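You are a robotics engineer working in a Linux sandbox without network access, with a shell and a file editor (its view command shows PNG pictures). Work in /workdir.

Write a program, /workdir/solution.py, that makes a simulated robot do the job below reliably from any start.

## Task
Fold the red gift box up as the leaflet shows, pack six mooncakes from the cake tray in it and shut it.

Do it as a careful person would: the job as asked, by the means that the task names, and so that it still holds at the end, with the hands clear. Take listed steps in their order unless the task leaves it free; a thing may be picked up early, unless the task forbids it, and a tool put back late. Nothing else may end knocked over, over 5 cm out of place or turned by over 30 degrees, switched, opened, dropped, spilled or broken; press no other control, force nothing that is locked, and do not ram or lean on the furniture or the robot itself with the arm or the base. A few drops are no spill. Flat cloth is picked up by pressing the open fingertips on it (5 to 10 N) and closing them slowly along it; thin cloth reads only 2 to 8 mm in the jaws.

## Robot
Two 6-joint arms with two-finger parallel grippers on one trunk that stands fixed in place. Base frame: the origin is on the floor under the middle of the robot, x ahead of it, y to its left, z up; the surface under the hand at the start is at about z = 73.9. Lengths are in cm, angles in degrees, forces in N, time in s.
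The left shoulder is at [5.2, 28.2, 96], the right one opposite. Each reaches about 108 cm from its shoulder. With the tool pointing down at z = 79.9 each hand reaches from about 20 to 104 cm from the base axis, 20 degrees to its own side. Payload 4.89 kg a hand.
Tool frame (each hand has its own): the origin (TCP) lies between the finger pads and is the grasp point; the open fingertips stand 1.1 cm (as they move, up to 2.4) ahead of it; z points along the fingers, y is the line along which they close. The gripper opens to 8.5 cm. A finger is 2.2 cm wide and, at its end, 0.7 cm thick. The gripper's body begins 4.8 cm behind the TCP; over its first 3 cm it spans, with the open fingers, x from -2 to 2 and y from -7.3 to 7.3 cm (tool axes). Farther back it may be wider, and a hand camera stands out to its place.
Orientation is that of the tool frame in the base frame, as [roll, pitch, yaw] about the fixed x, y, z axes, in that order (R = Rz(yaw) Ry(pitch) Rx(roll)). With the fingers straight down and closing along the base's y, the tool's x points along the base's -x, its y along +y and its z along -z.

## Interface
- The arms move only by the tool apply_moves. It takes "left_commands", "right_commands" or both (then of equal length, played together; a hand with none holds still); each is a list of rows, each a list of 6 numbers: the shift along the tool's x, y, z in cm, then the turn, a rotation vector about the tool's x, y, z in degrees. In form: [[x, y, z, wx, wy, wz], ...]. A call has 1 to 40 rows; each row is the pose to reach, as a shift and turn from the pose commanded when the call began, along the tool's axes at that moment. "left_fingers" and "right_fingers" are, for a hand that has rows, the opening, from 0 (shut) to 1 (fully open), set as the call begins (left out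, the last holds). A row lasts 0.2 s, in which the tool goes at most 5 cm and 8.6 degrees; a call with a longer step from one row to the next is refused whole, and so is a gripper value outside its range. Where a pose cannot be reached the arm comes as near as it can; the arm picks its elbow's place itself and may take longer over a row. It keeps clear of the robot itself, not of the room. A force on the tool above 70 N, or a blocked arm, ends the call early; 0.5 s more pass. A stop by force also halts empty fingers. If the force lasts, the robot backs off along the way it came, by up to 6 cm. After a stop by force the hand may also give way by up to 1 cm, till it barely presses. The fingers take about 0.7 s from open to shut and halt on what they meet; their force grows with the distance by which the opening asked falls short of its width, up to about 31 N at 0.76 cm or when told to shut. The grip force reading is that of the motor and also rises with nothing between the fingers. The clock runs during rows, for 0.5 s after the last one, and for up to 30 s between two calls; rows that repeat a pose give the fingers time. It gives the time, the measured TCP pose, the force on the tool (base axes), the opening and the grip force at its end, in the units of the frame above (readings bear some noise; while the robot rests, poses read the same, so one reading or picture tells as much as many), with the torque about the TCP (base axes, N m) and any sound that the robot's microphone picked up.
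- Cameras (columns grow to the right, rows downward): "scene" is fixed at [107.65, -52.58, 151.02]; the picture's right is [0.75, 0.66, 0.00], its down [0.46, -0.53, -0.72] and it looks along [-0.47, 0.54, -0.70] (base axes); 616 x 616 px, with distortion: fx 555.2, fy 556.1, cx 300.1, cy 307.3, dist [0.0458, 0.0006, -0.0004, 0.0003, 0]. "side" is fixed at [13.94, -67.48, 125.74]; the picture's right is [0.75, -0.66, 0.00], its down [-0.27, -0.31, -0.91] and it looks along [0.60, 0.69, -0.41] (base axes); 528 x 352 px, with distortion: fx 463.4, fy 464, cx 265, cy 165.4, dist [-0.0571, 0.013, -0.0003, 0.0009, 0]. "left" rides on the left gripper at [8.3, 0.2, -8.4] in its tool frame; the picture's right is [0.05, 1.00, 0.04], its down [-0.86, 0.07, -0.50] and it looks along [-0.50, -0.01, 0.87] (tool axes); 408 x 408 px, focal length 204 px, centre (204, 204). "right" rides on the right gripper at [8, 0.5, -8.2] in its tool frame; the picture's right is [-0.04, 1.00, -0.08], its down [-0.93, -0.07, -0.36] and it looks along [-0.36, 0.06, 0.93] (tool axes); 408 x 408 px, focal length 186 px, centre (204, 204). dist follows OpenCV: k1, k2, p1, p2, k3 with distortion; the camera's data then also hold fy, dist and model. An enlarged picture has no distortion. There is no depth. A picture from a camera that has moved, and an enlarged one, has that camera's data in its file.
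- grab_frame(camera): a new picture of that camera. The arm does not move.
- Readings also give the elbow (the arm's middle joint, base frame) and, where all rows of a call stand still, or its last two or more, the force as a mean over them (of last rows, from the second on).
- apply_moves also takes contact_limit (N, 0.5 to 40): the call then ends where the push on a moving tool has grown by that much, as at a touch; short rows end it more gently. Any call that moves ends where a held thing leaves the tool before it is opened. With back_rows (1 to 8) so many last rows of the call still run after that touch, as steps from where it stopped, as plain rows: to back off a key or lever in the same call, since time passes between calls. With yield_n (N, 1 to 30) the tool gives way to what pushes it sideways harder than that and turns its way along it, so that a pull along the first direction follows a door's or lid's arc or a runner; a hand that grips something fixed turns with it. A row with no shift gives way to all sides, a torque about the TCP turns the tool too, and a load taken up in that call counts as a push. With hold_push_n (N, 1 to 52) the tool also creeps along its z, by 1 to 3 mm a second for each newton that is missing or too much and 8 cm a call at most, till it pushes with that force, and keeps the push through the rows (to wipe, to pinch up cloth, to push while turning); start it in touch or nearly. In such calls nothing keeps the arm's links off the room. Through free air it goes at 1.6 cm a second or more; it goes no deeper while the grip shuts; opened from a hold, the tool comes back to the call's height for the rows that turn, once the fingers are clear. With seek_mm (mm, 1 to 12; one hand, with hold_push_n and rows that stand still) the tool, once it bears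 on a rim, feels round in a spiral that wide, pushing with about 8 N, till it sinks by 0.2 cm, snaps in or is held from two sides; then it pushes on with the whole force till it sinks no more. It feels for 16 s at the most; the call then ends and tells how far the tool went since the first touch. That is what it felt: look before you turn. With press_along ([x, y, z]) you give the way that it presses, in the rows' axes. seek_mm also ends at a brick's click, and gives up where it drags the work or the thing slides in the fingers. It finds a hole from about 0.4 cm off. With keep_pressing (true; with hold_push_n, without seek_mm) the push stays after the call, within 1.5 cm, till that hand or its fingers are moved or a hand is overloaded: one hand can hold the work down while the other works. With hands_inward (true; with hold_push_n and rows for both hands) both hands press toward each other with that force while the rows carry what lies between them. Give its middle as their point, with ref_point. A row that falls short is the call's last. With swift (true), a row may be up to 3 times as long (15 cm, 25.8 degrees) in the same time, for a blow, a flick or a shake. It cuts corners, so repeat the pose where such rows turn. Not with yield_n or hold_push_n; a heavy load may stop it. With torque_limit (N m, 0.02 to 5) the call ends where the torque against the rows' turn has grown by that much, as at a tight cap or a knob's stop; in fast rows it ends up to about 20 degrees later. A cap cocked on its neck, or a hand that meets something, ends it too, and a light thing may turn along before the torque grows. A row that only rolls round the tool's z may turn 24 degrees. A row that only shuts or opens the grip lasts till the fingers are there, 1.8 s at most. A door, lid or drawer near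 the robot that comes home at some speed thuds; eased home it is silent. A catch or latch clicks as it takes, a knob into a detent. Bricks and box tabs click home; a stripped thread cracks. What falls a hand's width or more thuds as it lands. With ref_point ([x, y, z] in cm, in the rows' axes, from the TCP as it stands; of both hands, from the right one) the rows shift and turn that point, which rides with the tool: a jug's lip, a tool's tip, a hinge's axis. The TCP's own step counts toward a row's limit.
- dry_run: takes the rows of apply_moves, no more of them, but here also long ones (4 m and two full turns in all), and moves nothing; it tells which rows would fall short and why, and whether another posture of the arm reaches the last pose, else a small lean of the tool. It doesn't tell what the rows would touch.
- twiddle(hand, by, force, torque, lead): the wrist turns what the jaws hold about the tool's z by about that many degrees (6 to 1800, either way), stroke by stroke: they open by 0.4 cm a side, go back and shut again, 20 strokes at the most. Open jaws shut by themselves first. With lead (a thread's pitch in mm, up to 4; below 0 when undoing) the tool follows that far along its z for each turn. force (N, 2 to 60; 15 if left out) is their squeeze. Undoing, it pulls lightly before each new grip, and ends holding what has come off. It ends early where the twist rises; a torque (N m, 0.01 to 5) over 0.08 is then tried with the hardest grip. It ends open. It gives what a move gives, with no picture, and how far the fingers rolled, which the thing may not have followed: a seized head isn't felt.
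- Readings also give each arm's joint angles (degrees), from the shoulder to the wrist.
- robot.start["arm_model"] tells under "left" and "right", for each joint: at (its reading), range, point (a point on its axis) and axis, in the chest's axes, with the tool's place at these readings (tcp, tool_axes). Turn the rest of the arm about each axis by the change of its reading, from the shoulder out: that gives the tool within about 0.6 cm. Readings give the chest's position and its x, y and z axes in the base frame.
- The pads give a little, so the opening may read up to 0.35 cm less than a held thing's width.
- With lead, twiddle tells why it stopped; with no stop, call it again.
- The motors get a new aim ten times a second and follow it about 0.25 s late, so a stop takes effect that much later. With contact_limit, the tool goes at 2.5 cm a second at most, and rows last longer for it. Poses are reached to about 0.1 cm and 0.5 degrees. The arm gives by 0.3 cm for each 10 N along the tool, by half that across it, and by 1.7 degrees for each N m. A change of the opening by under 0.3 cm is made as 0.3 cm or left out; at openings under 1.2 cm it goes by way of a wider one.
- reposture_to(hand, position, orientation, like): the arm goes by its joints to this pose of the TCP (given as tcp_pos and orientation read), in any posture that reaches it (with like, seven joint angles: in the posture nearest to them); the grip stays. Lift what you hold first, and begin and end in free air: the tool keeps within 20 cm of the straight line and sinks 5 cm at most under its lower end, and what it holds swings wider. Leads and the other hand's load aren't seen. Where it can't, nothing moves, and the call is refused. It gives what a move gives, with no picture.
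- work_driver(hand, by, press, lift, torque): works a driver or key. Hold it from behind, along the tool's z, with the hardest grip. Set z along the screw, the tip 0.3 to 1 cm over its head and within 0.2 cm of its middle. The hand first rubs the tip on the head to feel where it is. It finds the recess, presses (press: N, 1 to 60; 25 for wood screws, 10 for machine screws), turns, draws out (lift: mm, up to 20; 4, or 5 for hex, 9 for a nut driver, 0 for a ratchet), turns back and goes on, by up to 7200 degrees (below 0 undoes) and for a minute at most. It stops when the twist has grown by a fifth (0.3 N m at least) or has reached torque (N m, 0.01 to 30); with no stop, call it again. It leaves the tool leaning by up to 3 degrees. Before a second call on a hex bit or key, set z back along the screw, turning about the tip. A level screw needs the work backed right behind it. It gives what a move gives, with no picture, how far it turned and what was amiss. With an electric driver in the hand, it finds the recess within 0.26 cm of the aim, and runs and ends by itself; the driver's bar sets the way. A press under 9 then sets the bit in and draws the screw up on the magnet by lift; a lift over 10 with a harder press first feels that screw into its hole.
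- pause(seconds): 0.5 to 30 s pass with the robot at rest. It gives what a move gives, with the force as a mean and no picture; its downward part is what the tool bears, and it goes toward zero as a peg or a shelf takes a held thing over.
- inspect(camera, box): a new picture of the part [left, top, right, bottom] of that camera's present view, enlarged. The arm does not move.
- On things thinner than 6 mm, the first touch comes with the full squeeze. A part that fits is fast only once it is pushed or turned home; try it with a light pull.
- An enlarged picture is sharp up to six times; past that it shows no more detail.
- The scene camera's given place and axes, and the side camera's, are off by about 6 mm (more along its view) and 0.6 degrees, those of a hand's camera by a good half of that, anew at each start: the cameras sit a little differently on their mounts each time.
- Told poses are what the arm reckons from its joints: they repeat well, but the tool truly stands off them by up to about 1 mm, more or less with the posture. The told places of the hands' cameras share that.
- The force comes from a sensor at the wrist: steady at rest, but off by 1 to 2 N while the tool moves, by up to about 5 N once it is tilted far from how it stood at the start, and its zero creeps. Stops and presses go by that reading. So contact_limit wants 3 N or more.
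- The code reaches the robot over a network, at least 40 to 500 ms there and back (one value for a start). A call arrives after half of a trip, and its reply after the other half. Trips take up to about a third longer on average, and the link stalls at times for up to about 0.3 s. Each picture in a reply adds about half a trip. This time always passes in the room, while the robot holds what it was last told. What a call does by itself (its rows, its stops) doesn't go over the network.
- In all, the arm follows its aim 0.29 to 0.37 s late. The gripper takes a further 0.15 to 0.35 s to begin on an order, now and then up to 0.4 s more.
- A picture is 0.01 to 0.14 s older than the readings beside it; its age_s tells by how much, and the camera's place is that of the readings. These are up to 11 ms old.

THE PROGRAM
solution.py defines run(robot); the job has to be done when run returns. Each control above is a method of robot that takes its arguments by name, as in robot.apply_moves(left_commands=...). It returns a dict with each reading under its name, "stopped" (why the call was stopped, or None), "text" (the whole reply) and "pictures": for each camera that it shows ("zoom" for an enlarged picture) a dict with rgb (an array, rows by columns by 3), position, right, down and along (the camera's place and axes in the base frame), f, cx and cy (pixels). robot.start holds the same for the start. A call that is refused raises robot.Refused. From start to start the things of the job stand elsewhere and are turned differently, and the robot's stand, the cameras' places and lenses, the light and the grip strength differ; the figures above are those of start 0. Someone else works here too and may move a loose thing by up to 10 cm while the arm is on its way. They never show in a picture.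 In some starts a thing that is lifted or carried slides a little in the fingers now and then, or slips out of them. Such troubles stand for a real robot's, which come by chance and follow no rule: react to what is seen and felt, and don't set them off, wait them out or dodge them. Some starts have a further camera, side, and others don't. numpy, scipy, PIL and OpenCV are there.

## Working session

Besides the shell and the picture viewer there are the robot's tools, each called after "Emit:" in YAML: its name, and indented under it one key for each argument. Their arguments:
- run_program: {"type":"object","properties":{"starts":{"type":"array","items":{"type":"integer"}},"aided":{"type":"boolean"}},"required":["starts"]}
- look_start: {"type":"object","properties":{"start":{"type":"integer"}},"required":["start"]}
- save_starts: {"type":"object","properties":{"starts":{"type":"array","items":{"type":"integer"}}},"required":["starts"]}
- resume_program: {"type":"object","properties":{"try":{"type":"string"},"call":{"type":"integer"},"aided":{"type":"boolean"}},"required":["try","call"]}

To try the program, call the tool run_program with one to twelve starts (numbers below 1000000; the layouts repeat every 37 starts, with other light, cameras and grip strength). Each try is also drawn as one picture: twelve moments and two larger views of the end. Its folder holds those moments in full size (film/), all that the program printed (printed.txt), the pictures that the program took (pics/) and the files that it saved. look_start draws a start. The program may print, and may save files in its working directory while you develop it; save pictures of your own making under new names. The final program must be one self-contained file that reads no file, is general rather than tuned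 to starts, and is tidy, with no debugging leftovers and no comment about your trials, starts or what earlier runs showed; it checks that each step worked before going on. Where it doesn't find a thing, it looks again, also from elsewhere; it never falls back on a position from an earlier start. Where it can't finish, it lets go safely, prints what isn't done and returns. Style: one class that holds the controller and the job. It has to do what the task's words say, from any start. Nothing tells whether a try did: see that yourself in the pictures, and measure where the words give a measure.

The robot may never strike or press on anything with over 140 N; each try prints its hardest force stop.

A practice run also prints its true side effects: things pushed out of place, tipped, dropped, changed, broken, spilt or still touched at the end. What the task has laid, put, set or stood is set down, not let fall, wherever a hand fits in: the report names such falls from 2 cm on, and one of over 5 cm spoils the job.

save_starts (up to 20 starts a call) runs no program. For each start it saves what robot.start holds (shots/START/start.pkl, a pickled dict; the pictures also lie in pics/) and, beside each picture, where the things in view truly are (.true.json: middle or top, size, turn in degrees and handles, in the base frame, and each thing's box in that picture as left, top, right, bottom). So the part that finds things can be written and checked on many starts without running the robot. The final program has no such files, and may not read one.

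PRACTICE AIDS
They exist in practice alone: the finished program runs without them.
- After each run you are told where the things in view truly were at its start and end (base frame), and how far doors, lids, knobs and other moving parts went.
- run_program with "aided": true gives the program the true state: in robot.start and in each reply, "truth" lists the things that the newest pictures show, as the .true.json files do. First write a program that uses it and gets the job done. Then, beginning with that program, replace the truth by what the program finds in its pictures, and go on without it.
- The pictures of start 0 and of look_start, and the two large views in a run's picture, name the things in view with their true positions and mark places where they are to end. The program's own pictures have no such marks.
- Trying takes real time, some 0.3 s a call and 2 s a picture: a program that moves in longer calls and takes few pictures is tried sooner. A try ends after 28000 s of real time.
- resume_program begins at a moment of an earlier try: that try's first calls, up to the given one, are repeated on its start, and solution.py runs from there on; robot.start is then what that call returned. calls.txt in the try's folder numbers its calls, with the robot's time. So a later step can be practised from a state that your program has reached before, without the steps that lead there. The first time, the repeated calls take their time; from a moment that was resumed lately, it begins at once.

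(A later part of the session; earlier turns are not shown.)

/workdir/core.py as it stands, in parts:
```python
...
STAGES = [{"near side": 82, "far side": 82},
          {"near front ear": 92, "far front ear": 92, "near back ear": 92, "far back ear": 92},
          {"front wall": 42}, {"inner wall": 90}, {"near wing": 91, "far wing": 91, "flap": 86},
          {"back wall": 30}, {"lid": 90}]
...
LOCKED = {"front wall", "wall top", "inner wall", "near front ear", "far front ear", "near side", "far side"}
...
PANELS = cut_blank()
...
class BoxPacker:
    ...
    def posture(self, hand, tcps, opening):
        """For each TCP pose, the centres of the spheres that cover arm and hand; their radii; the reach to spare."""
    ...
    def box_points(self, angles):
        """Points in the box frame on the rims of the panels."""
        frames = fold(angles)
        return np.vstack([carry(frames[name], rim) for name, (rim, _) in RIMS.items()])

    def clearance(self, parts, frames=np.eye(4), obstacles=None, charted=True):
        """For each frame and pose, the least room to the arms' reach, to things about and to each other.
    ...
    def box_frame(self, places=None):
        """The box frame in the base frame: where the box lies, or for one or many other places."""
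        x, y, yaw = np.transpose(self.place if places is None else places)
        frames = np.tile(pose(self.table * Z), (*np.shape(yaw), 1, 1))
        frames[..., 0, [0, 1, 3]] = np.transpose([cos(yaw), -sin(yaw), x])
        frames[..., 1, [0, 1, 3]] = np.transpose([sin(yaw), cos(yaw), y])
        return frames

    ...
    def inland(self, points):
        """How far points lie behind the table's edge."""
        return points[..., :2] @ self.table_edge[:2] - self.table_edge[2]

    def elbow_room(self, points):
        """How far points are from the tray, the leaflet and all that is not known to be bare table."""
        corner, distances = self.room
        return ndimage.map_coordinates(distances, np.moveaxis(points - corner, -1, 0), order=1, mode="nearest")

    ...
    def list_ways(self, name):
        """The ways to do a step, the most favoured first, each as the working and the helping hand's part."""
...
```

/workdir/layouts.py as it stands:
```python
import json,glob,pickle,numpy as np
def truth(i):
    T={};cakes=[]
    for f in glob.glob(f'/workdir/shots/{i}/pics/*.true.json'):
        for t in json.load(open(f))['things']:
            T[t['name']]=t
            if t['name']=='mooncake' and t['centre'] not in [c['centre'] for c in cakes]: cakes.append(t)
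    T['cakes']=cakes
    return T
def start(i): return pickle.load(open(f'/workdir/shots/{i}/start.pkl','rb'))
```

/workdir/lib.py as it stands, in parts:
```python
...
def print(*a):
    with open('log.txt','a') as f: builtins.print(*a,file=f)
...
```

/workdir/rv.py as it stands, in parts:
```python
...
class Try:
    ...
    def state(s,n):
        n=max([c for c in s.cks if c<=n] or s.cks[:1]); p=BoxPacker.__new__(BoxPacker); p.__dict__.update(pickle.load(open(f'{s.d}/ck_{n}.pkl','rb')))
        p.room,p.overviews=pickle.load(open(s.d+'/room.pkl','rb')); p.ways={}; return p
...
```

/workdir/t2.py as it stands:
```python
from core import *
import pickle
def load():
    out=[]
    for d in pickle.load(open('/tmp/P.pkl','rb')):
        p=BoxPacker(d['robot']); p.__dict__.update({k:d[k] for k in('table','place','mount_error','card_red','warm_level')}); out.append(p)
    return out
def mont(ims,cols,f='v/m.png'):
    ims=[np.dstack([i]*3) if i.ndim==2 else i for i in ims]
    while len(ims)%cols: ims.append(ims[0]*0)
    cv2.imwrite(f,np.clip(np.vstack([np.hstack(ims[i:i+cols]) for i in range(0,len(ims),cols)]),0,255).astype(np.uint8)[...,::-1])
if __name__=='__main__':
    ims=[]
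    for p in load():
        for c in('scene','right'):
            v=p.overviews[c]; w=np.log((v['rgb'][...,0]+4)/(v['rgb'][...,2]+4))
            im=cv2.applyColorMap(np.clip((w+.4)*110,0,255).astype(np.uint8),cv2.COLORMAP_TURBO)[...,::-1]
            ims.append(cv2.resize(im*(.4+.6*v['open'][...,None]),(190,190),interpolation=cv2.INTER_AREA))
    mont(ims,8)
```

```bash
cd /workdir && cat src/f_fold.py src/g_pack.py src/z_run.py
```

```text
    # ---------------------------------------------------------------- folding

    def take_up(self, parts):
        """Brings the hands over their first poses, sees that the box is still there and lowers them."""
        planned = self.place
        above = {part.hand: self.lifted(self.box_frame() @ part.poses[0]) for part in parts}
        self.travel(above, {part.hand: part.opening for part in parts})
        self.look()
        if np.linalg.norm((self.place - planned) * [1, 1, 0.3]) > 1.2:
            raise RuntimeError("the box has been moved")
        if any(gap(self.aim[hand], above[hand])[0] > 1 for hand in above):
            self.travel(above)
        lowest = {hand: [pose(Z * (poses[0][2, 3] < 3)) @ poses[0]] for hand, _, poses in parts}
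        if not self.work(lowest, touch=10, dwell=2):
            raise RuntimeError("a hand met something on its way down")

    def hold(self, part):
        """Shuts open jaws on the wall between them, or presses shut ones on the card; gives the hand's pose."""
        tcp = part.poses[:2][-1] if part.opening else pose(-1.1 * Z) @ part.poses[0]
        unloaded = self.force(part.hand)
        self.work({part.hand: [tcp]}, {part.hand: 0}, step=0.5, dwell=3)
        if part.opening and self.width(part.hand) < 0.02:
            raise RuntimeError("the jaws found no wall to hold")
        if not part.opening and (self.force(part.hand) - unloaded)[2] < 6:
            raise RuntimeError("the holding hand feels no table")
        return tcp

    def tray_stop(self, handle):
        """The right hand's part in pinning the tray down, in the widest gap between its cakes."""
        self.find_cakes()
        cakes, self.cakes = np.array(self.cakes) + self.table * Z, []
        spots = self.level_grid(self.tray, 4, 0.25, TRAY).reshape(-1, 3)
        spots = spots[np.sort(cdist(spots, cakes))[:, :4].max(1) < 6.2]
        if len(cakes) < 4 or len(spots) == 0:
            raise RuntimeError("the tray has no place for a finger")
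        spot = spots[cdist(spots, cakes).min(1).argmax()]
        tops = np.vstack([cake + COMPASS * self.cake_size[0] / 2 + self.cake_size[1] * Z for cake in cakes])
        stops = [Part("right", 0, [np.linalg.inv(self.box_frame()) @ fingertip(spot + 0.25 * Z, attitude(yaw, (-lean, 0)))])
                 for lean in (0, 12) for yaw in range(-45, 91, 15)]
        return max(stops, key=lambda stop: min(self.clearance([stop], self.box_frame(), tops, charted=False)[0],
                                               self.clearance([handle, stop], self.box_frame(), charted=False).min()))

    def slide(self, place, handle):
        """Slides the box along the table toward a place; a tray that would go along is pinned down lightly."""
        stops = [self.tray_stop(handle)] if self.under_tray() else []
        self.take_up([handle, *stops])
        for stop in stops:
            if self.work({stop.hand: [pose(-1 * Z) @ stop.poses[0]]}, step=0.15, touch=3):
                raise RuntimeError("the finger found no tray")
            self.move({stop.hand: [pose(-0.16 * Z) @ self.aim[stop.hand]]})
        hand, opening, _ = handle
        tcp = self.hold(handle)
        shift = place - self.place
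        if opening:
            tcp = pose(0.15 * Z) @ tcp
        else:
            tcp = pose(-1.1 * len(stops) * Z) @ tcp
            shift[:2] *= 1.25 if stops else 1.15  # pressed card lags behind the fingers
        self.work({hand: [tcp]}, step=0.4)
        count = int(np.linalg.norm(shift * [1, 1, 0.3])) + 2
        self.move({hand: list(self.box_frame(np.linspace(self.place, self.place + shift, count)) @ tcp)}, dwell=1)
        self.place = place
        self.move(jaws={hand: opening}, dwell=2)
        self.withdraw()
        self.look()
        if stops:
            self.chart_table(self.look_round(26))

    def hook_edge(self, name, hand, depth):
        """Pushes a panel's cut edge toward its crease, so that it clings to the fingers, and lifts it."""
        if self.angles[name] > 10:
            arc = np.linspace(min(self.angles[name], 60), 60, 6)
            path = [(depth + 0.6, depth * sin(arc[0]) - 0.7)] + [(depth * cos(angle) - 0.3, depth * sin(angle) - 0.7) for angle in arc]
            self.work({hand: [hooking(name, *point) for point in path]}, step=1)
            return
        unloaded = self.force(hand)
        self.work({hand: [hooking(name, depth + 0.6, -0.2)]}, step=0.3, dwell=2)
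        ground = carry(self.measured(hand), finger_length(0) * Z)[2] - self.table
        push, wanted = (0.4, 7) if depth > WALL else (0.55, 9)

        def stroke(points, **options):
            self.work({hand: [hooking(name, out, ground + up) for out, up in points]}, **options)

        stroke([(depth + 0.3, -0.1), (depth - push, -0.1), (depth - push, 0.35)], step=0.2, dwell=2)
        felt = (self.force(hand) - unloaded) @ self.box_frame()[:3, :3] @ PANELS[name][2]
        push += np.clip((wanted - felt) / 20, -0.25, 0.25)
        stroke([(depth + 0.2, 0.2), (depth + 0.2, -0.15), (depth - push, -0.1)], step=0.2)
        arc = np.arange(0, 61, 5)
        radii = depth - np.interp(arc, [20, 60], [push, 0.25])
        stroke(zip(radii * cos(arc), radii * sin(arc) - 0.05))

    def fold_up(self, name, worker, holder):
        """Raises a side, a wing or the flap and bends it far over, so that it springs back to upright."""
        depth, over = {"side": (WALL, 166), "wing": (BRIM, 176), "flap": (BRIM, 160)}[name.split()[-1]]
        self.hold(holder)
        self.hook_edge(name, worker.hand, depth)
        self.work({worker.hand: [overbending(name, depth, angle) for angle in np.linspace(90, over, 6)]}, step=1, dwell=1)
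        back = [overbending(name, depth, angle) for angle in np.linspace(over, 90, 4)]
        self.work({worker.hand: [*back, hooking(name, 2, 3.5)]}, step=1.5)
        splayed = {ear: -28 for ear, panel in PANELS.items() if panel[0] == name}
        self.angles |= splayed
        self.bent |= set(splayed)

    def fold_ear(self, name, worker, holder):
        """Sweeps an ear in while its side is held, and pinches it flat, so that it springs back to square."""
        hand, opening, lean = worker.hand, 4.5, attitude_of(worker.poses[0])[2]

        def arc(angles):
            return [at_ear(name, 3.2 * sin(angle) - opening / 2 - 0.4, 3.2 * cos(angle), lean) for angle in angles]

        self.hold(holder)
        self.work({hand: arc([0])}, step=1.5)
        self.work({hand: [*arc(range(0, 121, 20)), at_ear(name, 0.3, -2.6, lean)]}, {hand: opening}, step=1.2)
        self.move(jaws={hand: 0.8}, dwell=3)
        self.move(jaws={hand: opening}, dwell=2)
        self.work({hand: arc((120, 90, 60, 40))})
        self.move(jaws={holder.hand: holder.opening}, dwell=2)

    def raise_front(self, name, worker, holder):
        """Stands the front wall up against the ears and lets it spring back, so that a finger fits under it."""
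        self.hold(holder)
        self.hook_edge(name, worker.hand, FRONT)
        path = (2.5, 9.3), (0, 9), (0, 9), (0, 9), (2.5, 9), (6, 7.5), (11, 6)
        self.work({worker.hand: [hooking(name, *point) for point in path]}, step=1.5)

    def roll_front(self, name, worker, holder):
        """Rolls the inner wall over the front ears, clamps it to the front wall and presses its tabs home.

        The leading finger pushes on the inner wall while the other one keeps the front wall up.
        """
        opening, lean = worker.opening, attitude_of(worker.poses[0])[1]
        creases = "front wall", "wall top", "inner wall"
        start = np.minimum([self.angles[crease] for crease in creases], [90, 30, 30])
        states = [*np.linspace(start, [90, *start[1:]], 5), *np.linspace([90, *start[1:]], [90, 45, 45], 7)[1:]]
        spots = [carry(fold(self.angles | dict(zip(creases, state)))[name], -15.7 * Y) for state in states]
        self.hold(holder)
        self.clicks = 0
        self.work({"right": [rolling(y, z, lean, 35, -opening / 2) for _, y, z in spots]}, step=1)
        self.angles |= dict.fromkeys(creases, 46)
        self.bent |= set(creases)
        for width, tilt, z in ((3.4, 18, 2.7), (2.4, 0, 1.7), (2.4, 0, 0.6), (1.8, 0, 0.6), (1.4, 0, 0.6), (1.1, 0, 0.6)):
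            self.work({"right": [rolling(-7.3, z, lean, tilt, width / 2)]}, {"right": width}, step=0.6, dwell=2)
            if self.width("right") > width + 0.6:
                break
        else:
            self.work({"right": [clamping()]}, step=1)
            self.move(jaws={"right": 0, "left": holder.opening}, dwell=3)
            self.work({"left": [pose(6 * Z) @ holder.poses[1]]})
            self.work({"left": [on_ridge(8.5), on_ridge(6.3)]}, {"left": 0}, dwell=2)
            for height, width in ((4.5, 0), (4.5, 0.7), (4.5, 0), (5.2, 0), (3.7, 0), (3.7, 0.7), (3.7, 0)):
                self.work({"left": [on_ridge(height)]}, {"right": width}, step=0.25, dwell=3)
                if self.clicks > 1:
                    break
            self.work({"left": [on_ridge(8.5)]}, step=1)
        self.move(jaws={"right": 3 if self.clicks else 8.5}, dwell=3)
        self.move({"right": [self.lifted(self.aim["right"], 8.5)]})
        if not self.clicks:
            raise RuntimeError("the inner wall's tabs did not click home")
        self.angles |= dict.fromkeys(LOCKED, 90)

    def crease_back(self, name, worker, holder):
        """Swings lid and back wall up by the flap, so that they stay raised enough for a finger."""
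        hand = worker.hand
        self.hold(holder)
        self.work({hand: [on_flap(0)]}, step=2)
        self.hold(Part(hand, worker.opening, [on_flap(0)]))
        self.work({hand: [on_flap(angle) for angle in range(5, 96, 5)]})
        self.work({hand: [on_flap(angle) for angle in range(90, 29, -5)]})
        self.move(jaws={hand: worker.opening, holder.hand: holder.opening}, dwell=3)
        self.work({hand: [on_flap(30) @ pose(-5 * Z)]})
        self.angles["flap"] = 44

    def shut_lid(self, name, worker, helper):
        """Raises the back wall, lowers the lid with its wings inside, tucks the flap in and presses the lid home."""
        self.work({"right": [poking("right", -7.35, 3.8)]}, step=1)
        lowest = min(18, self.angles["back wall"] - 8)
        self.work({"left": [under_lid(lowest - 3, 23)] + [under_lid(angle) for angle in np.linspace(lowest, 85, 14)]
                   + [on_lid(0, 11.5), on_lid(0)]}, step=2)
        self.work({"left": [on_lid(angle) for angle in range(5, 51, 5)]})
        self.angles |= {"back wall": 90, "flap": 90}
        self.work({"right": [poking("right", -12, 6), poking("right", -12, 12)]})
        self.work({"left": [on_lid(56), on_lid(62)]}, step=1)
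        self.work({"right": [tucking(62, flap) for flap in range(90, -1, -10)]}, step=1)
        lids, radii = (67, 72, 77), (3, 2.6, 1.9)
        self.work({"left": [on_lid(lid) for lid in lids], "right": [tucking(lid, -3, radius) for lid, radius in zip(lids, radii)]}, step=0.5)
        self.work({"right": [poking("right", -13, 8)]})
        self.work({"left": [on_lid(84), on_lid(90)]}, step=0.4, dwell=3)

    # ---------------------------------------------------------------- packing

    def in_box(self, point):
        return np.all(np.abs(carry(np.linalg.inv(self.box_frame()), point)[:2]) < (9.6, 7.2))

    def view_cakes(self, middle):
        """Views of a spot on the table from two sides and from afar."""
        views = []
        for yaw in (60, -20):
            self.travel({"right": self.lookout("right", middle, yaw, 20)}, {"right": 8.5})
            views.append(self.snap("right"))
        return [*views, self.snap("scene", np.append(middle[:2], self.table))]

    def find_cakes(self):
        """Looks for the cakes that are not yet in the box, from above their last place and on the way to the box."""
        for middle in (self.tray, (self.tray + self.place[:2]) / 2):
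            views = self.view_cakes(middle)
            found = [cake for cake in self.spot_cakes(views, middle, 26) if not self.in_box(cake) and self.inland(cake) > 0]
            if found:
                self.cakes = self.measure_cakes(views[:2], found[:len(self.slots)], resize=len(self.slots) == CAKES)
                self.tray = np.mean(self.cakes, 0)[:2]
                return
        raise RuntimeError("no further cake is to be found")

    def count_cakes(self):
        """Looks which places in the box are still empty, and notes the cakes that lie between places."""
        views = self.view_cakes(self.place)[:2]
        self.look()
        found = [cake for cake in self.spot_cakes(views, self.place, 12, CARD) if self.in_box(cake)][:CAKES]
        apart = cdist(np.reshape(found, (-1, 3))[:, :2], carry(self.box_frame(), SLOTS)[:, :2]) > 1.3
        self.slots = [slot for slot, empty in zip(SLOTS, apart.all(0)) if empty]
        self.cakes = [cake for cake, astray in zip(found, apart.all(1)) if astray]

    def grasp_for(self, cake, others, slot):
        """The yaw and lean that reach a cake and its slot and leave the fingers most room."""
        target = self.place[2] + 45
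        options = list(itertools.product(target + np.arange(-105, 76, 15), (0, 12, 20)))
        picks = np.array([on_cake(cake + self.table * Z, *option) for option in options])
        drops = [self.box_frame() @ on_cake(slot, 45, lean) for _, lean in options]
        opening = self.cake_size[0] + 1.2
        room = self.clearance([Part("right", opening, [*(pose(3.5 * Z) @ picks), *drops])]).reshape(2, -1).min(0)
        things = [carry(self.box_frame(), self.box_points(self.angles))]
        things += [other + COMPASS * self.cake_size[0] / 2 + Z * (self.table + 1.5) for other in others]
        spheres = self.hand_spheres("right", opening)
        free = [np.min(cdist(carry(pick, spheres[:, :3]), np.vstack(things)).min(1) - spheres[:, 3]) for pick in picks]
        effort = [abs(yaw - target) / 300 + lean / 50 for yaw, lean in options]
        return options[np.argmax(3 * np.minimum(room, 0) + np.minimum(free, 0.5) - effort)]

    def pick_cake(self, slot):
        """Takes the next cake in a grip too light to dent it; gives the hand's lean, or None if the cake has gone."""
        def urgency(cake):
            beyond_reach = max(0, -self.posture("right", on_cake(cake + self.table * Z, 0, 0), 0)[2][0])
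            return np.linalg.norm(cake[:2] - self.place[:2]) - 50 * beyond_reach

        cake, *self.cakes = sorted(self.cakes, key=urgency)
        yaw, lean = self.grasp_for(cake, self.cakes, slot)
        self.travel({"right": self.lifted(on_cake(cake + self.table * Z, yaw, lean), 12)}, {"right": self.cake_size[0] + 1.2})
        for height in (3, 0):
            views = [self.snap("right")]
            seen = [spot for spot in self.spot_cakes(views, cake, 4, cake[2]) if np.linalg.norm(spot - cake) < 1]
            if not seen:
                self.cakes = []
                return None
            cake = self.measure_cakes(views, seen[:1])[0]
            if not self.move({"right": [on_cake(cake + (self.table + up) * Z, yaw, lean) for up in (3, height)]}, touch=4):
                raise RuntimeError("the fingers met something beside a cake")
        self.grip_cake()
        return lean

    def grip_cake(self):
        """Narrows the grip till it just holds; jaws asked a millimetre under a cake's width would dent it."""
        for opening in self.cake_size[0] + np.arange(0.27, -0.4, -0.03):
            self.move(jaws={"right": opening}, dwell=2)
            if self.squeeze("right") > 1.45:
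                return
            self.move(jaws={"right": opening + 0.4}, dwell=1)  # the jaws make no small step but by way of a larger one
        raise RuntimeError("the jaws found no cake")

    def lay_cake(self, slot, lean):
        """Carries the held cake low to the front wall, over it and down to its slot; tells whether it was felt all the way."""
        start = np.linalg.inv(self.box_frame()) @ self.aim["right"]
        low, high, gate = TRAY + self.cake_size[1] + 1, WALL + 1.3, np.array([slot[0], -12, 0])
        stops = [] if self.in_box(self.aim["right"][:3, 3]) else [gate + low * Z, gate + high * Z]
        path = [on_cake(stop, 45, lean) for stop in (*stops, slot + high * Z)]
        start[2, 3] = path[0][2, 3]
        if not self.work({"right": [start, start, *path]}, step=2.5, loaded=True):
            return False
        if self.grips("right"):
            self.work({"right": [on_cake(slot + 1.5 * Z, 45, lean)]}, step=1.5, loaded=True)
        self.work({"right": [on_cake(slot, 45, lean)]}, step=0.15, touch=3)
        felt = self.grips("right")
        self.move(jaws={"right": self.jaws["right"] + 0.9}, dwell=2)
        return felt

    def pack_cake(self):
        """Takes one cake to the next empty place, and looks into the box after a slip and after the last one."""
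        if not self.cakes:
            self.find_cakes()
        lean = self.pick_cake(self.slots[0])
        if lean is not None:
            laid = self.lay_cake(self.slots[0], lean)
            self.withdraw()
            if laid and len(self.slots) > 1:
                self.slots = self.slots[1:]
                self.look()
            else:
                self.count_cakes()

    # ---------------------------------------------------------------- the job

    def do_step(self, name, parts, expected):
        """Works one crease and sees that its panel stays where it should."""
        action, slack = {"side": (self.fold_up, 12), "wing": (self.fold_up, 7), "flap": (self.fold_up, 16),
                         "ear": (self.fold_ear, 20), "front": (self.raise_front, 15), "inner": (self.roll_front, 20),
                         "back": (self.crease_back, 12), "lid": (self.shut_lid, 5)}[name.removesuffix(" wall").split()[-1]]
        self.take_up(parts)
        self.bent.add(name)
        action(name, *parts)
        self.angles[name] = expected
        self.withdraw()
        outermost = "front wall" if name == "inner wall" else name
        self.look([outermost])
        if self.angles[outermost] < expected - slack:
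            raise RuntimeError(f"the {name} did not stay folded")
        if name == "inner wall":
            self.angles |= dict.fromkeys(LOCKED, 90)
            self.bent -= LOCKED
        elif name.endswith(("ear", "wing")):
            self.angles[name] = expected
            self.bent.remove(name)

    def let_go(self):
        """Opens the jaws a little and lifts the hands off the work."""
        self.move(jaws={hand: min(8.5, self.width(hand) + 1.3) for hand in HANDS}, dwell=2)
        self.withdraw()

    def do_job(self):
        """Goes through the leaflet's steps, packing the cakes before the last; after a setback it looks and tries again."""
        self.survey()
        setbacks = 0
        for _ in range(60):
            try:
                name, parts = self.choose(self.stages)
                if name == "lid" and self.slots:
                    self.pack_cake()
                    continue
                self.do_step(name, parts, self.stages[0][name])
                del self.stages[0][name]
                self.stages, setbacks = [stage for stage in self.stages if stage], 0
                if not self.stages:
                    return self.travel({})
            except RuntimeError:
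                setbacks += 1
                if setbacks > 5:
                    raise
                self.let_go()
                self.cakes = []
                self.look([name for name in PANELS if name in self.bent])
                if setbacks % 2 == 0:
                    self.chart_table(self.look_round(26))
        raise RuntimeError("the work makes no headway")

    def run(self):
        try:
            self.do_job()
            print("The box is folded, packed with six mooncakes and shut.")
        except (RuntimeError, self.robot.Refused) as trouble:
            left = ", ".join(name for stage in self.stages for name in stage)
            print(f"Not done, as {trouble}. Still to fold: {left}. Cakes still to pack: {len(self.slots)}.")
            with contextlib.suppress(RuntimeError, self.robot.Refused):
                self.let_go()


def run(robot):
    BoxPacker(robot).run()
```

```bash
cd /workdir && cat src/d_room.py && cat t5.py && cat dev.py && cat rv.py
```

```text
    # ---------------------------------------------------------------- seeing the cakes and the table

    def cake_outline(self, view, cakes, diameter, height):
        """Points round each cake (x, y, height of its foot): on its top's far rim and on its foot's near rim."""
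        ring = cakes[..., None, :] + COMPASS * diameter / 2
        far = (cakes - view["pose"][:3, 3]) @ COMPASS.T > -diameter / 2
        return ring + Z * (self.table + far[..., None] * height)

    def spot_cakes(self, views, middle, radius, foot=TRAY):
        """Rough places of cakes, the clearest first: where edges run along a cake's outline in the views."""
        cell = 0.25
        grids = [self.level_grid(middle, radius + 3, cell, height) for height in (foot, foot + self.cake_size[1])]
        total = count = warm = 0
        for view in views:
            fields = []
            for grid in grids:
                pixels = self.project(view, grid)
                tones = [sample(tone, pixels, 0) for tone in view["tones"]]
                slopes = [dx + 1j * dy for dx, dy in (np.gradient(cv2.GaussianBlur(tone, (0, 0), 0.8), cell) for tone in tones)]
                seen = ndimage.minimum_filter(sample(view["open"], pixels, 0) > 0.99, 5)
                fields.append((sum(slope ** 2 for slope in slopes) / (sum(abs(slope) ** 2 for slope in slopes) + 0.08) * seen, seen))
            warm = warm + np.sign(tones[0] - self.warm_level[view["camera"]]) * seen
            for way in COMPASS[::2]:
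                far = (grids[0] - view["pose"][:3, 3]) @ way > -self.cake_size[0] / 2
                shift = -np.round(way[:2] * self.cake_size[0] / 2 / cell).astype(int)
                edge, seen = (np.where(far, np.roll(top, shift, (0, 1)), np.roll(low, shift, (0, 1))) for low, top in zip(*fields))
                total, count = total + (edge / complex(*way[:2]) ** 2).real, count + seen
        score = total / (count + 4) * (ndimage.minimum_filter(warm, 7) > 0)
        peaks = (score == ndimage.maximum_filter(score, 23)) & (score > 0.33)
        return list((grids[0][peaks] - Z * self.table)[np.argsort(-score[peaks])])

    def measure_cakes(self, views, cakes, resize=False):
        """Exact places of cakes from the sharpest edges near their outlines; with `resize`, their size too."""
        steps = np.arange(-0.8, 0.81, 0.05)
        cakes, size = np.array(cakes), self.cake_size.copy()
        for spread in (0.5, 0.3, 0.25):
            rows, offsets = [], []
            for view in views:
                ring = self.cake_outline(view, cakes, *size)
                pixels = self.project(view, ring[:, :, None] + steps[:, None] * COMPASS[:, None])
                slope = np.linalg.norm([ndimage.gaussian_filter1d(sample(tone, pixels, 0), 1.5, order=1, mode="nearest")
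                                        for tone in view["tones"]], axis=0)
                best = np.argmax(slope * np.exp(-(steps / spread) ** 4 / 8), -1)
                good = (sample(view["open"], pixels, 0).min(-1) > 0.99) & (slope.max(-1) > 0.0125)
                rays = ring - view["pose"][:3, 3]
                lean = np.sum(rays * COMPASS, -1) / -rays[..., 2]
                for cake, way in zip(*np.nonzero(good)):
                    rows.append(np.append(np.outer(np.arange(len(cakes)) == cake, COMPASS[way, :2]), [0.5, max(lean[cake, way], 0)]))
                    offsets.append(steps[best[cake, way]])
            prior = np.diag([0.3] * 2 * len(cakes) + [0.5 if resize else 5] * 2)
            rows, offsets = np.vstack([*rows, prior]), np.append(offsets, np.zeros(len(prior)))
            change = np.zeros(len(prior))
            for _ in range(8):
                weight = 1 / np.hypot(1, (offsets - rows @ change) / 0.1)
                change = np.linalg.lstsq(rows * weight[:, None], offsets * weight, rcond=None)[0]
            cakes[:, :2] += change[:-2].reshape(-1, 2)
            size += change[-2:]
        if resize:
            self.cake_size = size
        return list(cakes)

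    def chart_table(self, views):
        """Finds the table's edge next to the robot, the cakes, and the room that tray and leaflet take up."""
        grid = self.level_grid(self.place, 75, 1, 0)
        votes = []
        for view in views:
            warmth, seen = self.lay_out(view, view["tones"][0], grid)
            votes.append(np.sign(warmth - self.warm_level[view["camera"]]) * seen)
        close = [vote for vote, view in zip(votes, views) if view["camera"] in HANDS]
        top = np.where(np.min(close, 0) < 0, -1, np.max(close, 0))
        near = np.hypot(*(grid[..., :2] - self.place[:2]).T).T < 50
        bins, edges = np.arange(-50, 10, 0.25), []
        for yaw in np.arange(-35, 35.1, 0.5):
            inward = np.array([cos(yaw), sin(yaw)])
            profile = np.histogram((grid[near][:, :2] - self.place[:2]) @ inward, bins, weights=top[near])[0]
            rise = np.convolve(profile, np.repeat([1, -1], 40), "valid")
            edges.append((rise.max(), *inward, self.place[:2] @ inward + bins[rise.argmax() + 40]))
        self.table_edge = np.array(max(edges)[1:])

        cakes = self.spot_cakes(views, self.place[:2] - [0, 20], 55)
        cakes = [cake for cake in cakes if self.inland(cake) > 1 and not self.in_box(cake)]
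        cakes = [cake for cake in cakes if np.linalg.norm(cake - np.median(cakes[:5], 0)) < 22][:CAKES]
        self.tray = np.mean(cakes, 0)[:2] if cakes else self.beside_box("right", 0, 35)
        to_cakes = np.min([np.linalg.norm(grid[..., :2] - cake[:2], axis=-1) for cake in cakes] or [np.inf], 0)
        solid = ndimage.grey_closing((np.sum(votes, 0) <= 0) | (to_cakes < 3), 7) & (self.inland(grid) > 2)
        tall = solid & (self.inland(grid) > 20) & (to_cakes > 9)
        run = np.cumsum(tall, 0)
        run -= np.maximum.accumulate(run * ~tall, 0)
        heights = np.where(solid, np.clip(3 * run, 3, 27), -1)
        self.room = grid[0, 0], ndimage.distance_transform_edt(np.arange(40) > heights[..., None]) - 0.5

    def inland(self, points):
        """How far points lie behind the table's edge."""
        return points[..., :2] @ self.table_edge[:2] - self.table_edge[2]

    def elbow_room(self, points):
        """How far points are from the tray, the leaflet and all that is not known to be bare table."""
        corner, distances = self.room
        return ndimage.map_coordinates(distances, np.moveaxis(points - corner, -1, 0), order=1, mode="nearest")
from rv import *
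ims=[]
for run in sys.argv[1:]:
    T=Try(run); p=T.state(14)
    G=np.array(list(itertools.product(np.arange(55,90,1.5),np.arange(10,55,1.5),np.arange(-100,101,10))),float)
    G=G[p.inland(G)>8]
    print(run,p.table_edge,p.tray)
    for stage in STAGES:
        rim=p.box_points(p.angles)[::3]; F=p.box_frame(G)
        pts=np.vstack([PANELS['floor'][3],rim])@F[:,:3,:3].transpose(0,2,1)+F[:,None,:3,3]
        ok=np.all(p.elbow_room(pts[:,4:])>1,1)&np.all(p.inland(pts[:,:4])>0.5,1)&(np.hypot(G[:,0]-6,G[:,1]+42)<112); P=G[ok]
        for name in stage:
            c,r=p.rate_step(name,P)
            print(f'  {name:15s}',len(P),(r>0.3).sum(),'best',P[r.argmax()],round(r.max(),1),'by yaw',' '.join(f'{y}:{r[P[:,2]==y].max():.1f}' for y in range(-90,91,10) if (P[:,2]==y).any() and r[P[:,2]==y].max()>-5))
        p.angles|=stage
        if 'inner wall' in stage: p.angles|=dict.fromkeys(LOCKED,90)
    h=(p.room[1]<0).sum(2); g=p.room[0][:2]+np.moveaxis(np.mgrid[:h.shape[0],:h.shape[1]],0,-1)
    im=np.dstack([h*9,(p.inland(g)>0)*90+0*h,(h>0)*160]).astype(np.uint8)
    for sy in (42,-42): im[np.abs(np.hypot(g[...,0]-6,g[...,1]-sy)-91.7)<.5]=255
    im[(np.abs(g%10)<1).all(-1)]=200
    for q in carry(p.box_frame(),p.box_points(dict.fromkeys(PANELS,0))): im[tuple(np.round(q[:2]-p.room[0][:2]).astype(int))]=(255,80,80)
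    ims.append(cv2.resize(im[::-1,::-1],None,fx=4,fy=4,interpolation=0))
mont(ims,2,604)


import pickle, time, builtins, traceback
from PIL import Image
np.set_printoptions(precision=2, suppress=True, linewidth=220)
def log(*a):
    with open('log.txt', 'a') as f: builtins.print(*a, file=f)
def ab(name): return ''.join(w[0] for w in name.split()) + ('g' if name.endswith('wing') else '')
class Count:
    def __init__(s, r): s._r = r; s.n = 0; s.start = r.start; s.Refused = r.Refused; s.truth = {}; s.cakes = []; s.pics = []
    def __getattr__(s, k):
        f = getattr(s._r, k)
        def g(**kw):
            s.n += 1; r = f(**kw)
            if r.get('stopped'): log('   STOP', s.n, r['stopped'][:130])
            if 'heard' in r.get('text', ''): log('   ', s.n, [l for l in r['text'].split('\n') if 'heard' in l][0][:80])
            if k == 'apply_moves': s.truth = {}
            tr = r.get('truth') if r.get('pictures') else None
            if tr:
                tr = tr['things'] if isinstance(tr, dict) else tr
                s.cakes = [t for t in tr if t['name'] == 'mooncake']
                s.truth.update({t['name'].replace('red gift box ', '').replace('left', 'near').replace('right', 'far').replace('lid ', ''): t for t in tr})
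            return r
        return g
class Dev(BoxPacker):
    verbose = True
    def ck(s, name):
        log('==', name, 'call', s.robot.n, 't', s.reading.get('t'))
        pickle.dump({k: v for k, v in s.__dict__.items() if k not in ('robot', 'ways', 'room', 'overviews', 'survey')}, open(f'ck_{s.robot.n}.pkl', 'wb'))
    @classmethod
    def resume(cls, robot, run, n):
        s = cls.__new__(cls); s.__dict__.update(pickle.load(open(f'/workdir/runs/{run}/ck_{n}.pkl', 'rb')))
        s.room, s.overviews = pickle.load(open(f'/workdir/runs/{run}/room.pkl', 'rb')); s.keep_room()
        s.robot = Count(robot); s.robot.n = n; s.ways = {}; s.clicks = 0; s.survey = lambda: None
        return s
    def keep_room(s):
        pickle.dump(((s.room[0], s.room[1].astype(np.float32)), {'scene': {**s.overviews['scene'], 'tones': None}}), open('room.pkl', 'wb'))
    def view(s, camera, picture):
        v = super().view(camera, picture); v['n'] = s.robot.n
        with open('views.pkl', 'ab') as f: pickle.dump((s.robot.n, camera, {k: x for k, x in picture.items() if k != 'rgb'}, {k: x for k, x in s.reading.items() if k[:4] in ('left', 'righ')}), f)
        return v
    def chart_table(s, views):
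        super().chart_table(views); s.keep_room(); log('chart', round(s.table, 2), s.table_edge, s.tray, s.mount_error)
    def choose(s, stages):
        s.ck('choose'); name, parts = super().choose(stages)
        log('  ', name, [(p.hand[0], attitude_of(p.poses[0]).round().tolist()) for p in parts], s.rate([parts], [s.place])[1]); return name, parts
    def slide(s, place, parts):
        log('   slide', s.place, '->', place, parts.hand, parts.opening, s.under_tray()); super().slide(place, parts)
    def fit_box(s, views, place, calibrate=False):
        r = super().fit_box(views, place, calibrate); s.counts = r[3]
        if calibrate: log('   calib', r[0], r[3].tolist())
        return r
    def recognise(s, views, place, creases=()):
        before = dict(s.angles)
        ok = super().recognise(views, place, creases); T = s.robot.truth; extra = ''
        with open('looks.pkl', 'ab') as f: pickle.dump(([v['n'] for v in views], place, before, set(s.bent), list(creases), T), f)
        if 'red gift box' in T:
            b = T['red gift box']; extra = f"err {s.place - [*b['centre'][:2], b['yaw']]}"
        ang = ' '.join(f"{ab(k)}={s.angles[k]:.0f}" + (f"/{T[k]['now']:.0f}" if k in T else '') for k in PANELS if k in s.bent)
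        log('   look' if ok else '   LOOK FAILED', s.robot.n, s.place, extra, ' '.join(f'{a}/{b}' for a, b in s.counts), ang); return ok
    def move(s, paths=None, jaws=None, **k):
        ok = super().move(paths, jaws, **k)
        who = [f.name for f in traceback.extract_stack() if f.name not in ('move', 'work', 'stroke')][-1]
        I = np.linalg.inv(s.box_frame()) if s.place is not None else np.eye(4)
        line = f"      m {s.robot.n} {who} " + ' '.join(f"{h[0]}{carry(I @ s.measured(h), 2.4 * Z).round(1)} F{(I[:3, :3] @ s.force(h)).round(0)} w{s.width(h)}/{s.squeeze(h)}" for h in HANDS)
        with open('moves.txt', 'a') as f: builtins.print(re.sub(r' +', ' ', line), file=f)
        for h in HANDS:
            g = gap(s.aim[h], s.measured(h))
            if g[0] > 1.5 + (who in ('slide', 'roll_front')) or g[1] > 4 or np.linalg.norm(s.force(h)) > 35 + 15 * (who in ('slide', 'roll_front')): log('   OFF', s.robot.n, who, h, np.round(g, 1), s.force(h))
        return ok
    def spot_cakes(s, views, *a):
        r = super().spot_cakes(views, *a); log('   spot', s.robot.n, len(r)); return r
    def measure_cakes(s, views, cakes, resize=False):
        r = super().measure_cakes(views, cakes, resize)
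        if s.robot.cakes:
            tc = np.array([c['centre'][:2] for c in s.robot.cakes]); m = np.array(r)[:, :2]
            log('   cakes', (m - tc[cdist(m, tc).argmin(1)]).round(2).tolist(), s.cake_size, s.robot.cakes[0]['size'])
        elif resize: log('   size', s.cake_size)
        return r
    def lay_cake(s, slot, lean):
        log('   grip', s.width('right'), s.squeeze('right'), 'lean', lean); ok = super().lay_cake(slot, lean)
        if not ok: log('   SLIP')
        return ok
    def pick_cake(s, slot):
        r = super().pick_cake(slot)
        if r is None: log('   SLIP? cake gone', s.robot.n)
        return r
    def count_cakes(s):
        super().count_cakes(); log('   count: empty', len(s.slots), 'astray', s.cakes)
    def let_go(s):
        log('   TROUBLE', s.robot.n, traceback.format_exc().strip().split('\n')[-1]); super().let_go()
    def tell(s, tag, cam='scene', names=('front wall', 'wall top', 'inner wall', 'near side', 'far side', 'near front ear', 'far front ear')):
        I = np.linalg.inv(s.box_frame()); F = {h: (I[:3, :3] @ s.force(h)).round(0) for h in HANDS}
        snd = 'CLICK' if 'click' in s.reading.get('text', '') else ''
        s.robot.grab_frame(camera=cam); T = s.robot.truth
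        log(tag, *[f"{ab(k)}={T[k]['now']:.0f}" for k in names if k in T], F['right'], s.width('right'), s.squeeze('right'), snd)
# rebuilds the program's state and views from a try's folder
import sys,glob,pickle,os; sys.path.insert(0,'/workdir')
from core import *
from PIL import Image
np.set_printoptions(precision=2,suppress=True,linewidth=200)
def many(f):
    out=[]
    with open(f,'rb') as h:
        while True:
            try: out.append(pickle.load(h))
            except EOFError: return out
class Try:
    def __init__(s,run):
        s.d='/workdir/runs/'+run; V=[v for v in many(s.d+'/views.pkl')]
        fs=sorted((f for f in glob.glob(s.d+'/pics/*.png')),key=lambda f:int(os.path.basename(f).split('_')[0]))
        V=[v for v in V if v[0]>0]; fs=fs[len(fs)-len(V):]
        s.V={v[0]:(*v,f) for v,f in zip(V,fs)}
        s.cks=sorted(int(f.split('ck_')[1][:-4]) for f in glob.glob(s.d+'/ck_*'))
    def state(s,n):
        n=max([c for c in s.cks if c<=n] or s.cks[:1]); p=BoxPacker.__new__(BoxPacker); p.__dict__.update(pickle.load(open(f'{s.d}/ck_{n}.pkl','rb')))
        p.room,p.overviews=pickle.load(open(s.d+'/room.pkl','rb')); p.ways={}; return p
    def rgb(s,n): return np.array(Image.open(s.V[n][4]).convert('RGB'))
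    def view(s,p,n):
        _,cam,pic,reading,f=s.V[n]; p.reading=reading; v=p.view(cam,{**pic,'rgb':s.rgb(n)}); v['rgb']=s.rgb(n); return v
def mont(ims,cols=4,S=400):
    o=[]
    for im in ims:
        k=S/max(im.shape[:2]); im=cv2.resize(im,None,fx=k,fy=k,interpolation=cv2.INTER_AREA if k<1 else cv2.INTER_LINEAR); z=np.zeros((S,S,3),np.uint8); z[:im.shape[0],:im.shape[1]]=im[:S,:S]; o.append(z)
    while len(o)%cols: o.append(o[0]*0)
    Image.fromarray(np.vstack([np.hstack(o[i:i+cols]) for i in range(0,len(o),cols)])).save('/workdir/v/m.png')
```

View /workdir/v/m.png

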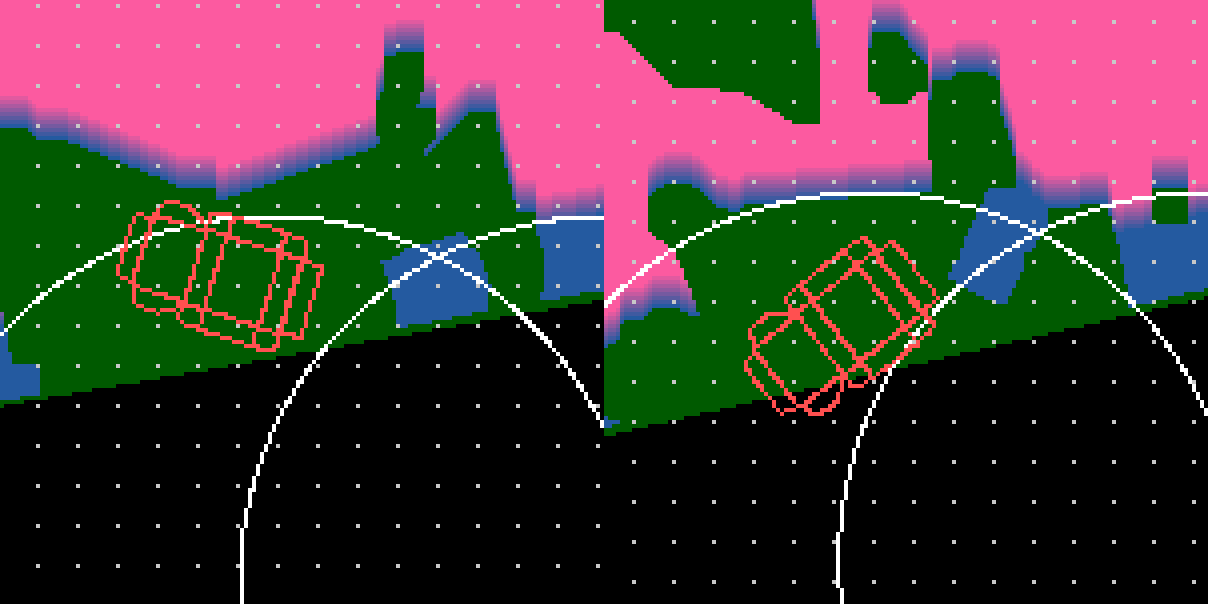

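```bash
cd /workdir && cat > t6.py <<'E'
from rv import *
for run in sys.argv[1:]:
    T=Try(run); p=T.state(14)
    G=np.array(list(itertools.product(np.arange(55,90,1.),np.arange(10,55,1.),np.arange(-60,41,5))),float)
    G=G[p.inland(G)>8]
    print(run,p.table_edge,p.tray)
    for stage in STAGES:
        rim=p.box_points(p.angles)[::3]; F=p.box_frame(G)
        pts=np.vstack([PANELS['floor'][3],rim])@F[:,:3,:3].transpose(0,2,1)+F[:,None,:3,3]
        ok=np.all(p.elbow_room(pts[:,4:])>1,1)&np.all(p.inland(pts[:,:4])>0.5,1)&(np.hypot(G[:,0]-6,G[:,1]+42)<112); P=G[ok]
        for name in stage:
            if name in('inner wall','back wall','lid'):
                for i,w in enumerate(p.list_ways(name)):
                    r=p.clearance(w,p.box_frame(P)); k=r.min(1).argmax()
                    print(name,i,(r.min(1)>0.3).sum(),P[k],r[k])
                    for part in w:
                        c,rad,sp=p.posture(part.hand,p.box_frame(P[k])@np.array(part.poses),part.opening)
                        print('     ',part.hand,'reach',sp,'chart',np.min(p.elbow_room(c)-rad,1))
        p.angles|=stage
        if 'inner wall' in stage: p.angles|=dict.fromkeys(LOCKED,90)
E
python t6.py 050_start24 050_start29; cat runs/050_start24/log.txt | cut -c1-200 | grep -v '^   look' | head -60
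```

```text
050_start24 [ 0.98  0.17 68.42] [81.89  1.6 ]
inner wall 0 0 [ 77.  28. -40.] [ 3.87  4.29 -1.39 -0.89]
      right reach [23.76 14.53 -1.39 -0.89] chart [ 5.67  7.73  8.28 12.16]
      left reach [ 3.87  4.29  4.29 10.32] chart [7.2  7.45 7.45 3.76]
inner wall 1 0 [ 77.  29. -20.] [0.55 6.28 0.15 2.88]
      right reach [24.11 13.74  0.15  3.  ] chart [0.55 6.28 7.83 9.74]
      left reach [ 6.57  7.06  7.06 11.11] chart [12.49 12.56 12.56  4.84]
back wall 0 159 [77. 24. 20.] [2.21 2.21 2.21 1.79]
      left reach [30.96 26.53 20.75 14.59] chart [30.08 31.97 29.07 22.3 ]
      right reach [2.58] chart [2.21]
back wall 1 515 [75. 27. 10.] [5.53 5.53 5.53 4.17]
      left reach [24.55 24.46 20.96 16.92] chart [26.56 29.6  31.89 24.54]
      right reach [5.72] chart [5.53]
lid 0 418 [ 75.  38. -10.] [3.06 3.62 3.62 3.62 4.82 3.65]
      left reach [ 3.06  8.08  9.42 10.36 10.68 10.97] chart [20.03 21.6  21.32 23.27 23.45 23.39]
      right reach [5.8  5.8  5.8  5.8  4.82 3.65] chart [ 3.62  3.62  3.62  3.62 10.87  6.55]
050_start29 [ 0.97  0.22 60.14] [82.93 11.02]
inner wall 0 29 [ 68.  31. -30.] [4.91 4.96 2.05 2.15]
      right reach [25.65 18.26  2.48  4.32] chart [11.23 10.66  9.34 14.33]
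      left reach [10.11 10.05 10.05 12.11] chart [4.91 4.96 4.96 2.15]
inner wall 1 133 [ 67.  33. -25.] [6.45 6.45 3.08 3.01]
      right reach [26.52 17.97  3.08  4.36] chart [11.47 11.36 11.16 15.29]
      left reach [10.71 10.66 10.66 12.83] chart [7.54 7.67 7.67 3.01]
back wall 0 496 [66. 30. 20.] [4.64 4.64 4.64 1.79]
      left reach [35.58 36.56 31.36 25.78] chart [22.43 31.46 28.82 22.5 ]
      right reach [6.34] chart [4.64]
back wall 1 972 [65. 35. 20.] [6.07 6.07 6.07 4.32]
      left reach [34.36 36.45 32.14 27.35] chart [18.93 27.7  32.86 25.52]
      right reach [6.26] chart [8.31]
lid 0 896 [ 69.  33. -15.] [5.68 5.68 5.68 5.68 8.79 5.89]
      left reach [ 5.77  7.46  8.82  9.79 10.13 10.43] chart [ 5.94 17.79 19.41 15.32 13.99 12.53]
      right reach [14.86 14.86 14.86 14.86 13.82 12.54] chart [ 5.68  5.68  5.68  5.68 10.89  6.35]
   calib [ 81.3   49.23 -17.43] [[202, 205], [46, 48], [132, 140], [184, 190]]
   STOP 2 stopped in row 15 (left hand): the force on the tool changed by as much as was asked; the commanded pose now lies on the row's lin
   calib [ 81.39  49.06 -17.44] [[93, 96], [41, 48], [118, 121], [48, 55], [159, 159], [65, 65], [202, 207]]
   spot 14 10
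chart 73.38 [ 0.98  0.17 68.42] [81.89  1.6 ] {'scene': array([ 0.25,  0.2 ,  0.33,  0.35, -0.36, -0.3 ]), 'right': array([-0.26,  0.4 ,  0.32,  0.23, -0.01, -0.01]), 'left': array([ 0.07, -0.28,  0.1
== choose call 14 t 21.7
   slide [ 81.39  49.06 -17.44] -> [ 75.39  40.06 -17.44] left 0 False
   far side [('l', [0.0, -0.0, -0.0]), ('r', [15.0, -15.0, -45.0])] [0.62]
== choose call 43 t 71.8
   slide [ 75.59  40.45 -18.57] -> [ 75.59  37.45 -38.57] left 2.8 False
   near side [('l', [0.0, -0.0, -0.0]), ('r', [30.0, -0.0, -45.0])] [1.07]
== choose call 72 t 122.1
   near front ear [('r', [90.0, -0.0, -30.0]), ('l', [-90.0, -0.0, 15.0])] [2.]
== choose call 88 t 147.2
   far front ear [('r', [90.0, -0.0, -30.0]), ('l', [-90.0, -0.0, 15.0])] [1.31]
== choose call 104 t 171.0
   near back ear [('l', [-90.0, -0.0, -0.0]), ('r', [90.0, -0.0, -38.0])] [2.]
== choose call 120 t 194.7
   far back ear [('l', [-90.0, -0.0, -0.0]), ('r', [90.0, -0.0, -38.0])] [2.]
== choose call 136 t 218.3
   slide [ 76.22  37.36 -39.3 ] -> [76.22 34.36 20.7 ] left 2.8 False
   front wall [('l', [90.0, -0.0, -0.0]), ('r', [-15.0, -42.0, -15.0])] [0.59]
== choose call 164 t 270.9
   TROUBLE 164 RuntimeError: there is no room to work on the inner wall
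== choose call 169 t 274.9
   TROUBLE 169 RuntimeError: there is no room to work on the inner wall
   spot 184 6
chart 73.38 [ 0.98  0.18 68.28] [81.88  1.88] {'scene': array([ 0.25,  0.2 ,  0.33,  0.35, -0.36, -0.3 ]), 'right': array([-0.26,  0.4 ,  0.32,  0.23, -0.01, -0.01]), 'left': array([ 0.07, -0.28,  0.1
== choose call 184 t 295.7
   TROUBLE 184 RuntimeError: there is no room to work on the inner wall
== choose call 189 t 300.6
   TROUBLE 189 RuntimeError: there is no room to work on the inner wall
   spot 204 8
chart 73.38 [ 0.98  0.18 68.45] [81.87  1.79] {'scene': array([ 0.25,  0.2 ,  0.33,  0.35, -0.36, -0.3 ]), 'right': array([-0.26,  0.4 ,  0.32,  0.23, -0.01, -0.01]), 'left': array([ 0.07, -0.28,  0.1
== choose call 204 t 317.2
   TROUBLE 204 RuntimeError: there is no room to work on the inner wall
== choose call 209 t 321.9
   TROUBLE 209 RuntimeError: there is no room to work on the inner wall
```

```bash
cd /workdir && ls runs/050_start24 runs/050_start24/film | head -60; cat t4.py; cat mock.py
```

```text
runs/050_start24:
calls.txt
ck_104.pkl
ck_120.pkl
ck_136.pkl
ck_14.pkl
ck_164.pkl
ck_169.pkl
ck_184.pkl
ck_189.pkl
ck_204.pkl
ck_209.pkl
ck_43.pkl
ck_72.pkl
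ck_88.pkl
film
film.png
log.txt
looks.pkl
moves.txt
pics
printed.txt
room.pkl
solution.py
views.pkl

runs/050_start24/film:
00_0s.png
01_22s.png
02_41s.png
03_64s.png
04_84s.png
05_108s.png
06_127s.png
07_162s.png
08_190s.png
09_247s.png
10_296s.png
11_326s.png
from t2 import *
import time,sys
np.set_printoptions(precision=0,suppress=True,linewidth=200)
for i,q in enumerate(load()):
    if len(sys.argv)>1 and str(i) not in sys.argv[1:]: continue
    p=q; p.chart_table([v for c,v in p.overviews.items() if c!='side' and c in p.warm_level]); t=time.time()
    out=[str(i),str(p.place)]
    def slide(place,way): u='T'*int(p.under_tray()); p.place=place; out.append(f'>{place}{way.hand[0]}{u}')
    p.slide=slide
    stages=[dict(s) for s in STAGES]
    try:
        while stages:
            name,way=p.choose(stages); p.angles[name]=stages[0].pop(name)
            if name=='inner wall': p.angles|={'front wall':90,'wall top':90}
            out.append(''.join(w[0] for w in name.split())+':'+way[0].hand[0]+str([w is way for w in p.ways[name]].index(True)))
            stages=[s for s in stages if s]
    except RuntimeError as e: out.append(str(e))
    print(*out,round(time.time()-t))
for k,w in p.ways.items():
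    if w[0][1].opening==0 and k!='lid': print(k,*[f"{j}{x[1].hand[0]}{attitude_of(x[1].poses[0])}".replace(' ','').replace('.',',') for j,x in enumerate(w)])
p.room=np.zeros(3),np.full((1,1,1),99.); p.table_edge[2]=30
print({k:[round(float(p.rate([x],[[65,10,0]])[1][0]),1) for x in w[:4]] for k,w in p.ways.items()})
# kinematic mock: checks the control flow, row limits and routes offline
import os,sys,time; os.makedirs('/tmp/mock',exist_ok=True); sys.path.insert(0,'/workdir')
from core import *
from layouts import *
from t2 import load
class Robot:
    class Refused(Exception): pass
    def __init__(s,st): s.start=st; s.r=dict(st); s.n=0; s.t=0; s.T={h:pose(st[h+'_tcp_pos'],Rotation.from_euler('xyz',st[h+'_orientation'],degrees=True).as_matrix()) for h in HANDS}
    def apply_moves(s,**k):
        s.n+=1; s.r=dict(s.r); s.r['stopped']=None; s.r['text']='click'
        for h in HANDS:
            if h+'_commands' in k:
                R=np.array(k[h+'_commands']); assert 1<=len(R)<=40; prev=s.T[h]
                for r in R:
                    T=s.T[h]@pose(r[:3],turn(r[3:])); g=gap(prev,T); assert g[0]<5 and g[1]<8.6,g; prev=T
                s.T[h]=T; s.r[h+'_tcp_pos']=T[:3,3]; s.r[h+'_orientation']=Rotation.from_matrix(T[:3,:3]).as_euler('xyz',degrees=True)
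                s.r[h+'_wrist_force']=[0,0,15*(carry(T,2.4*Z)[2]<s.table+.2)]
            if h+'_fingers' in k: s.r[h+'_gripper_width']=max(.6,8.5*k[h+'_fingers']); s.r[h+'_finger_force']=4
        s.t+=.2*len(R)+.7
        return s.r
for i,q in enumerate(load()):
    if len(sys.argv)>1 and str(i) not in sys.argv[1:]: continue
    p=q; p.robot=Robot(start(i)); p.robot.table=p.table; t=time.time()
    tc=[np.array([*c['centre'][:2],TRAY]) for c in truth(i)['cakes']]
    def survey():
        for yaw, height in ((0, 13), (55, 26), (-55, 26)): p.travel({hand: p.lookout(hand, p.beside_box(hand), yaw, height) for hand in HANDS},dict.fromkeys(HANDS,0))
        p.chart_table([v for c,v in p.overviews.items() if c!='side' and c in p.warm_level])
        p.spot_cakes=lambda v,m,r,f=TRAY:[c for c in tc if np.linalg.norm(c[:2]-m[:2])<r]
        p.measure_cakes=lambda v,c,resize=False:c
    p.survey=survey; p.look=lambda *a,**k:None; p.snap=lambda *a,**k:None
    lay=p.lay_cake
    def lay2(slot,lean):
        j=np.argmin([np.linalg.norm(c[:2]-p.aim['right'][:2,3]) for c in tc]); tc[j]=carry(p.box_frame(),slot)-p.table*Z; return lay(slot,lean)
    p.lay_cake=lay2
    def lg():
        import traceback; print(traceback.format_exc()[-900:]); raise SystemExit
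    p.let_go=lg
    print(i,end=' ')
    try: p.do_job()
    except SystemExit: pass
    print(p.robot.n,round(p.robot.t),round(time.time()-t),end=' | ')
```

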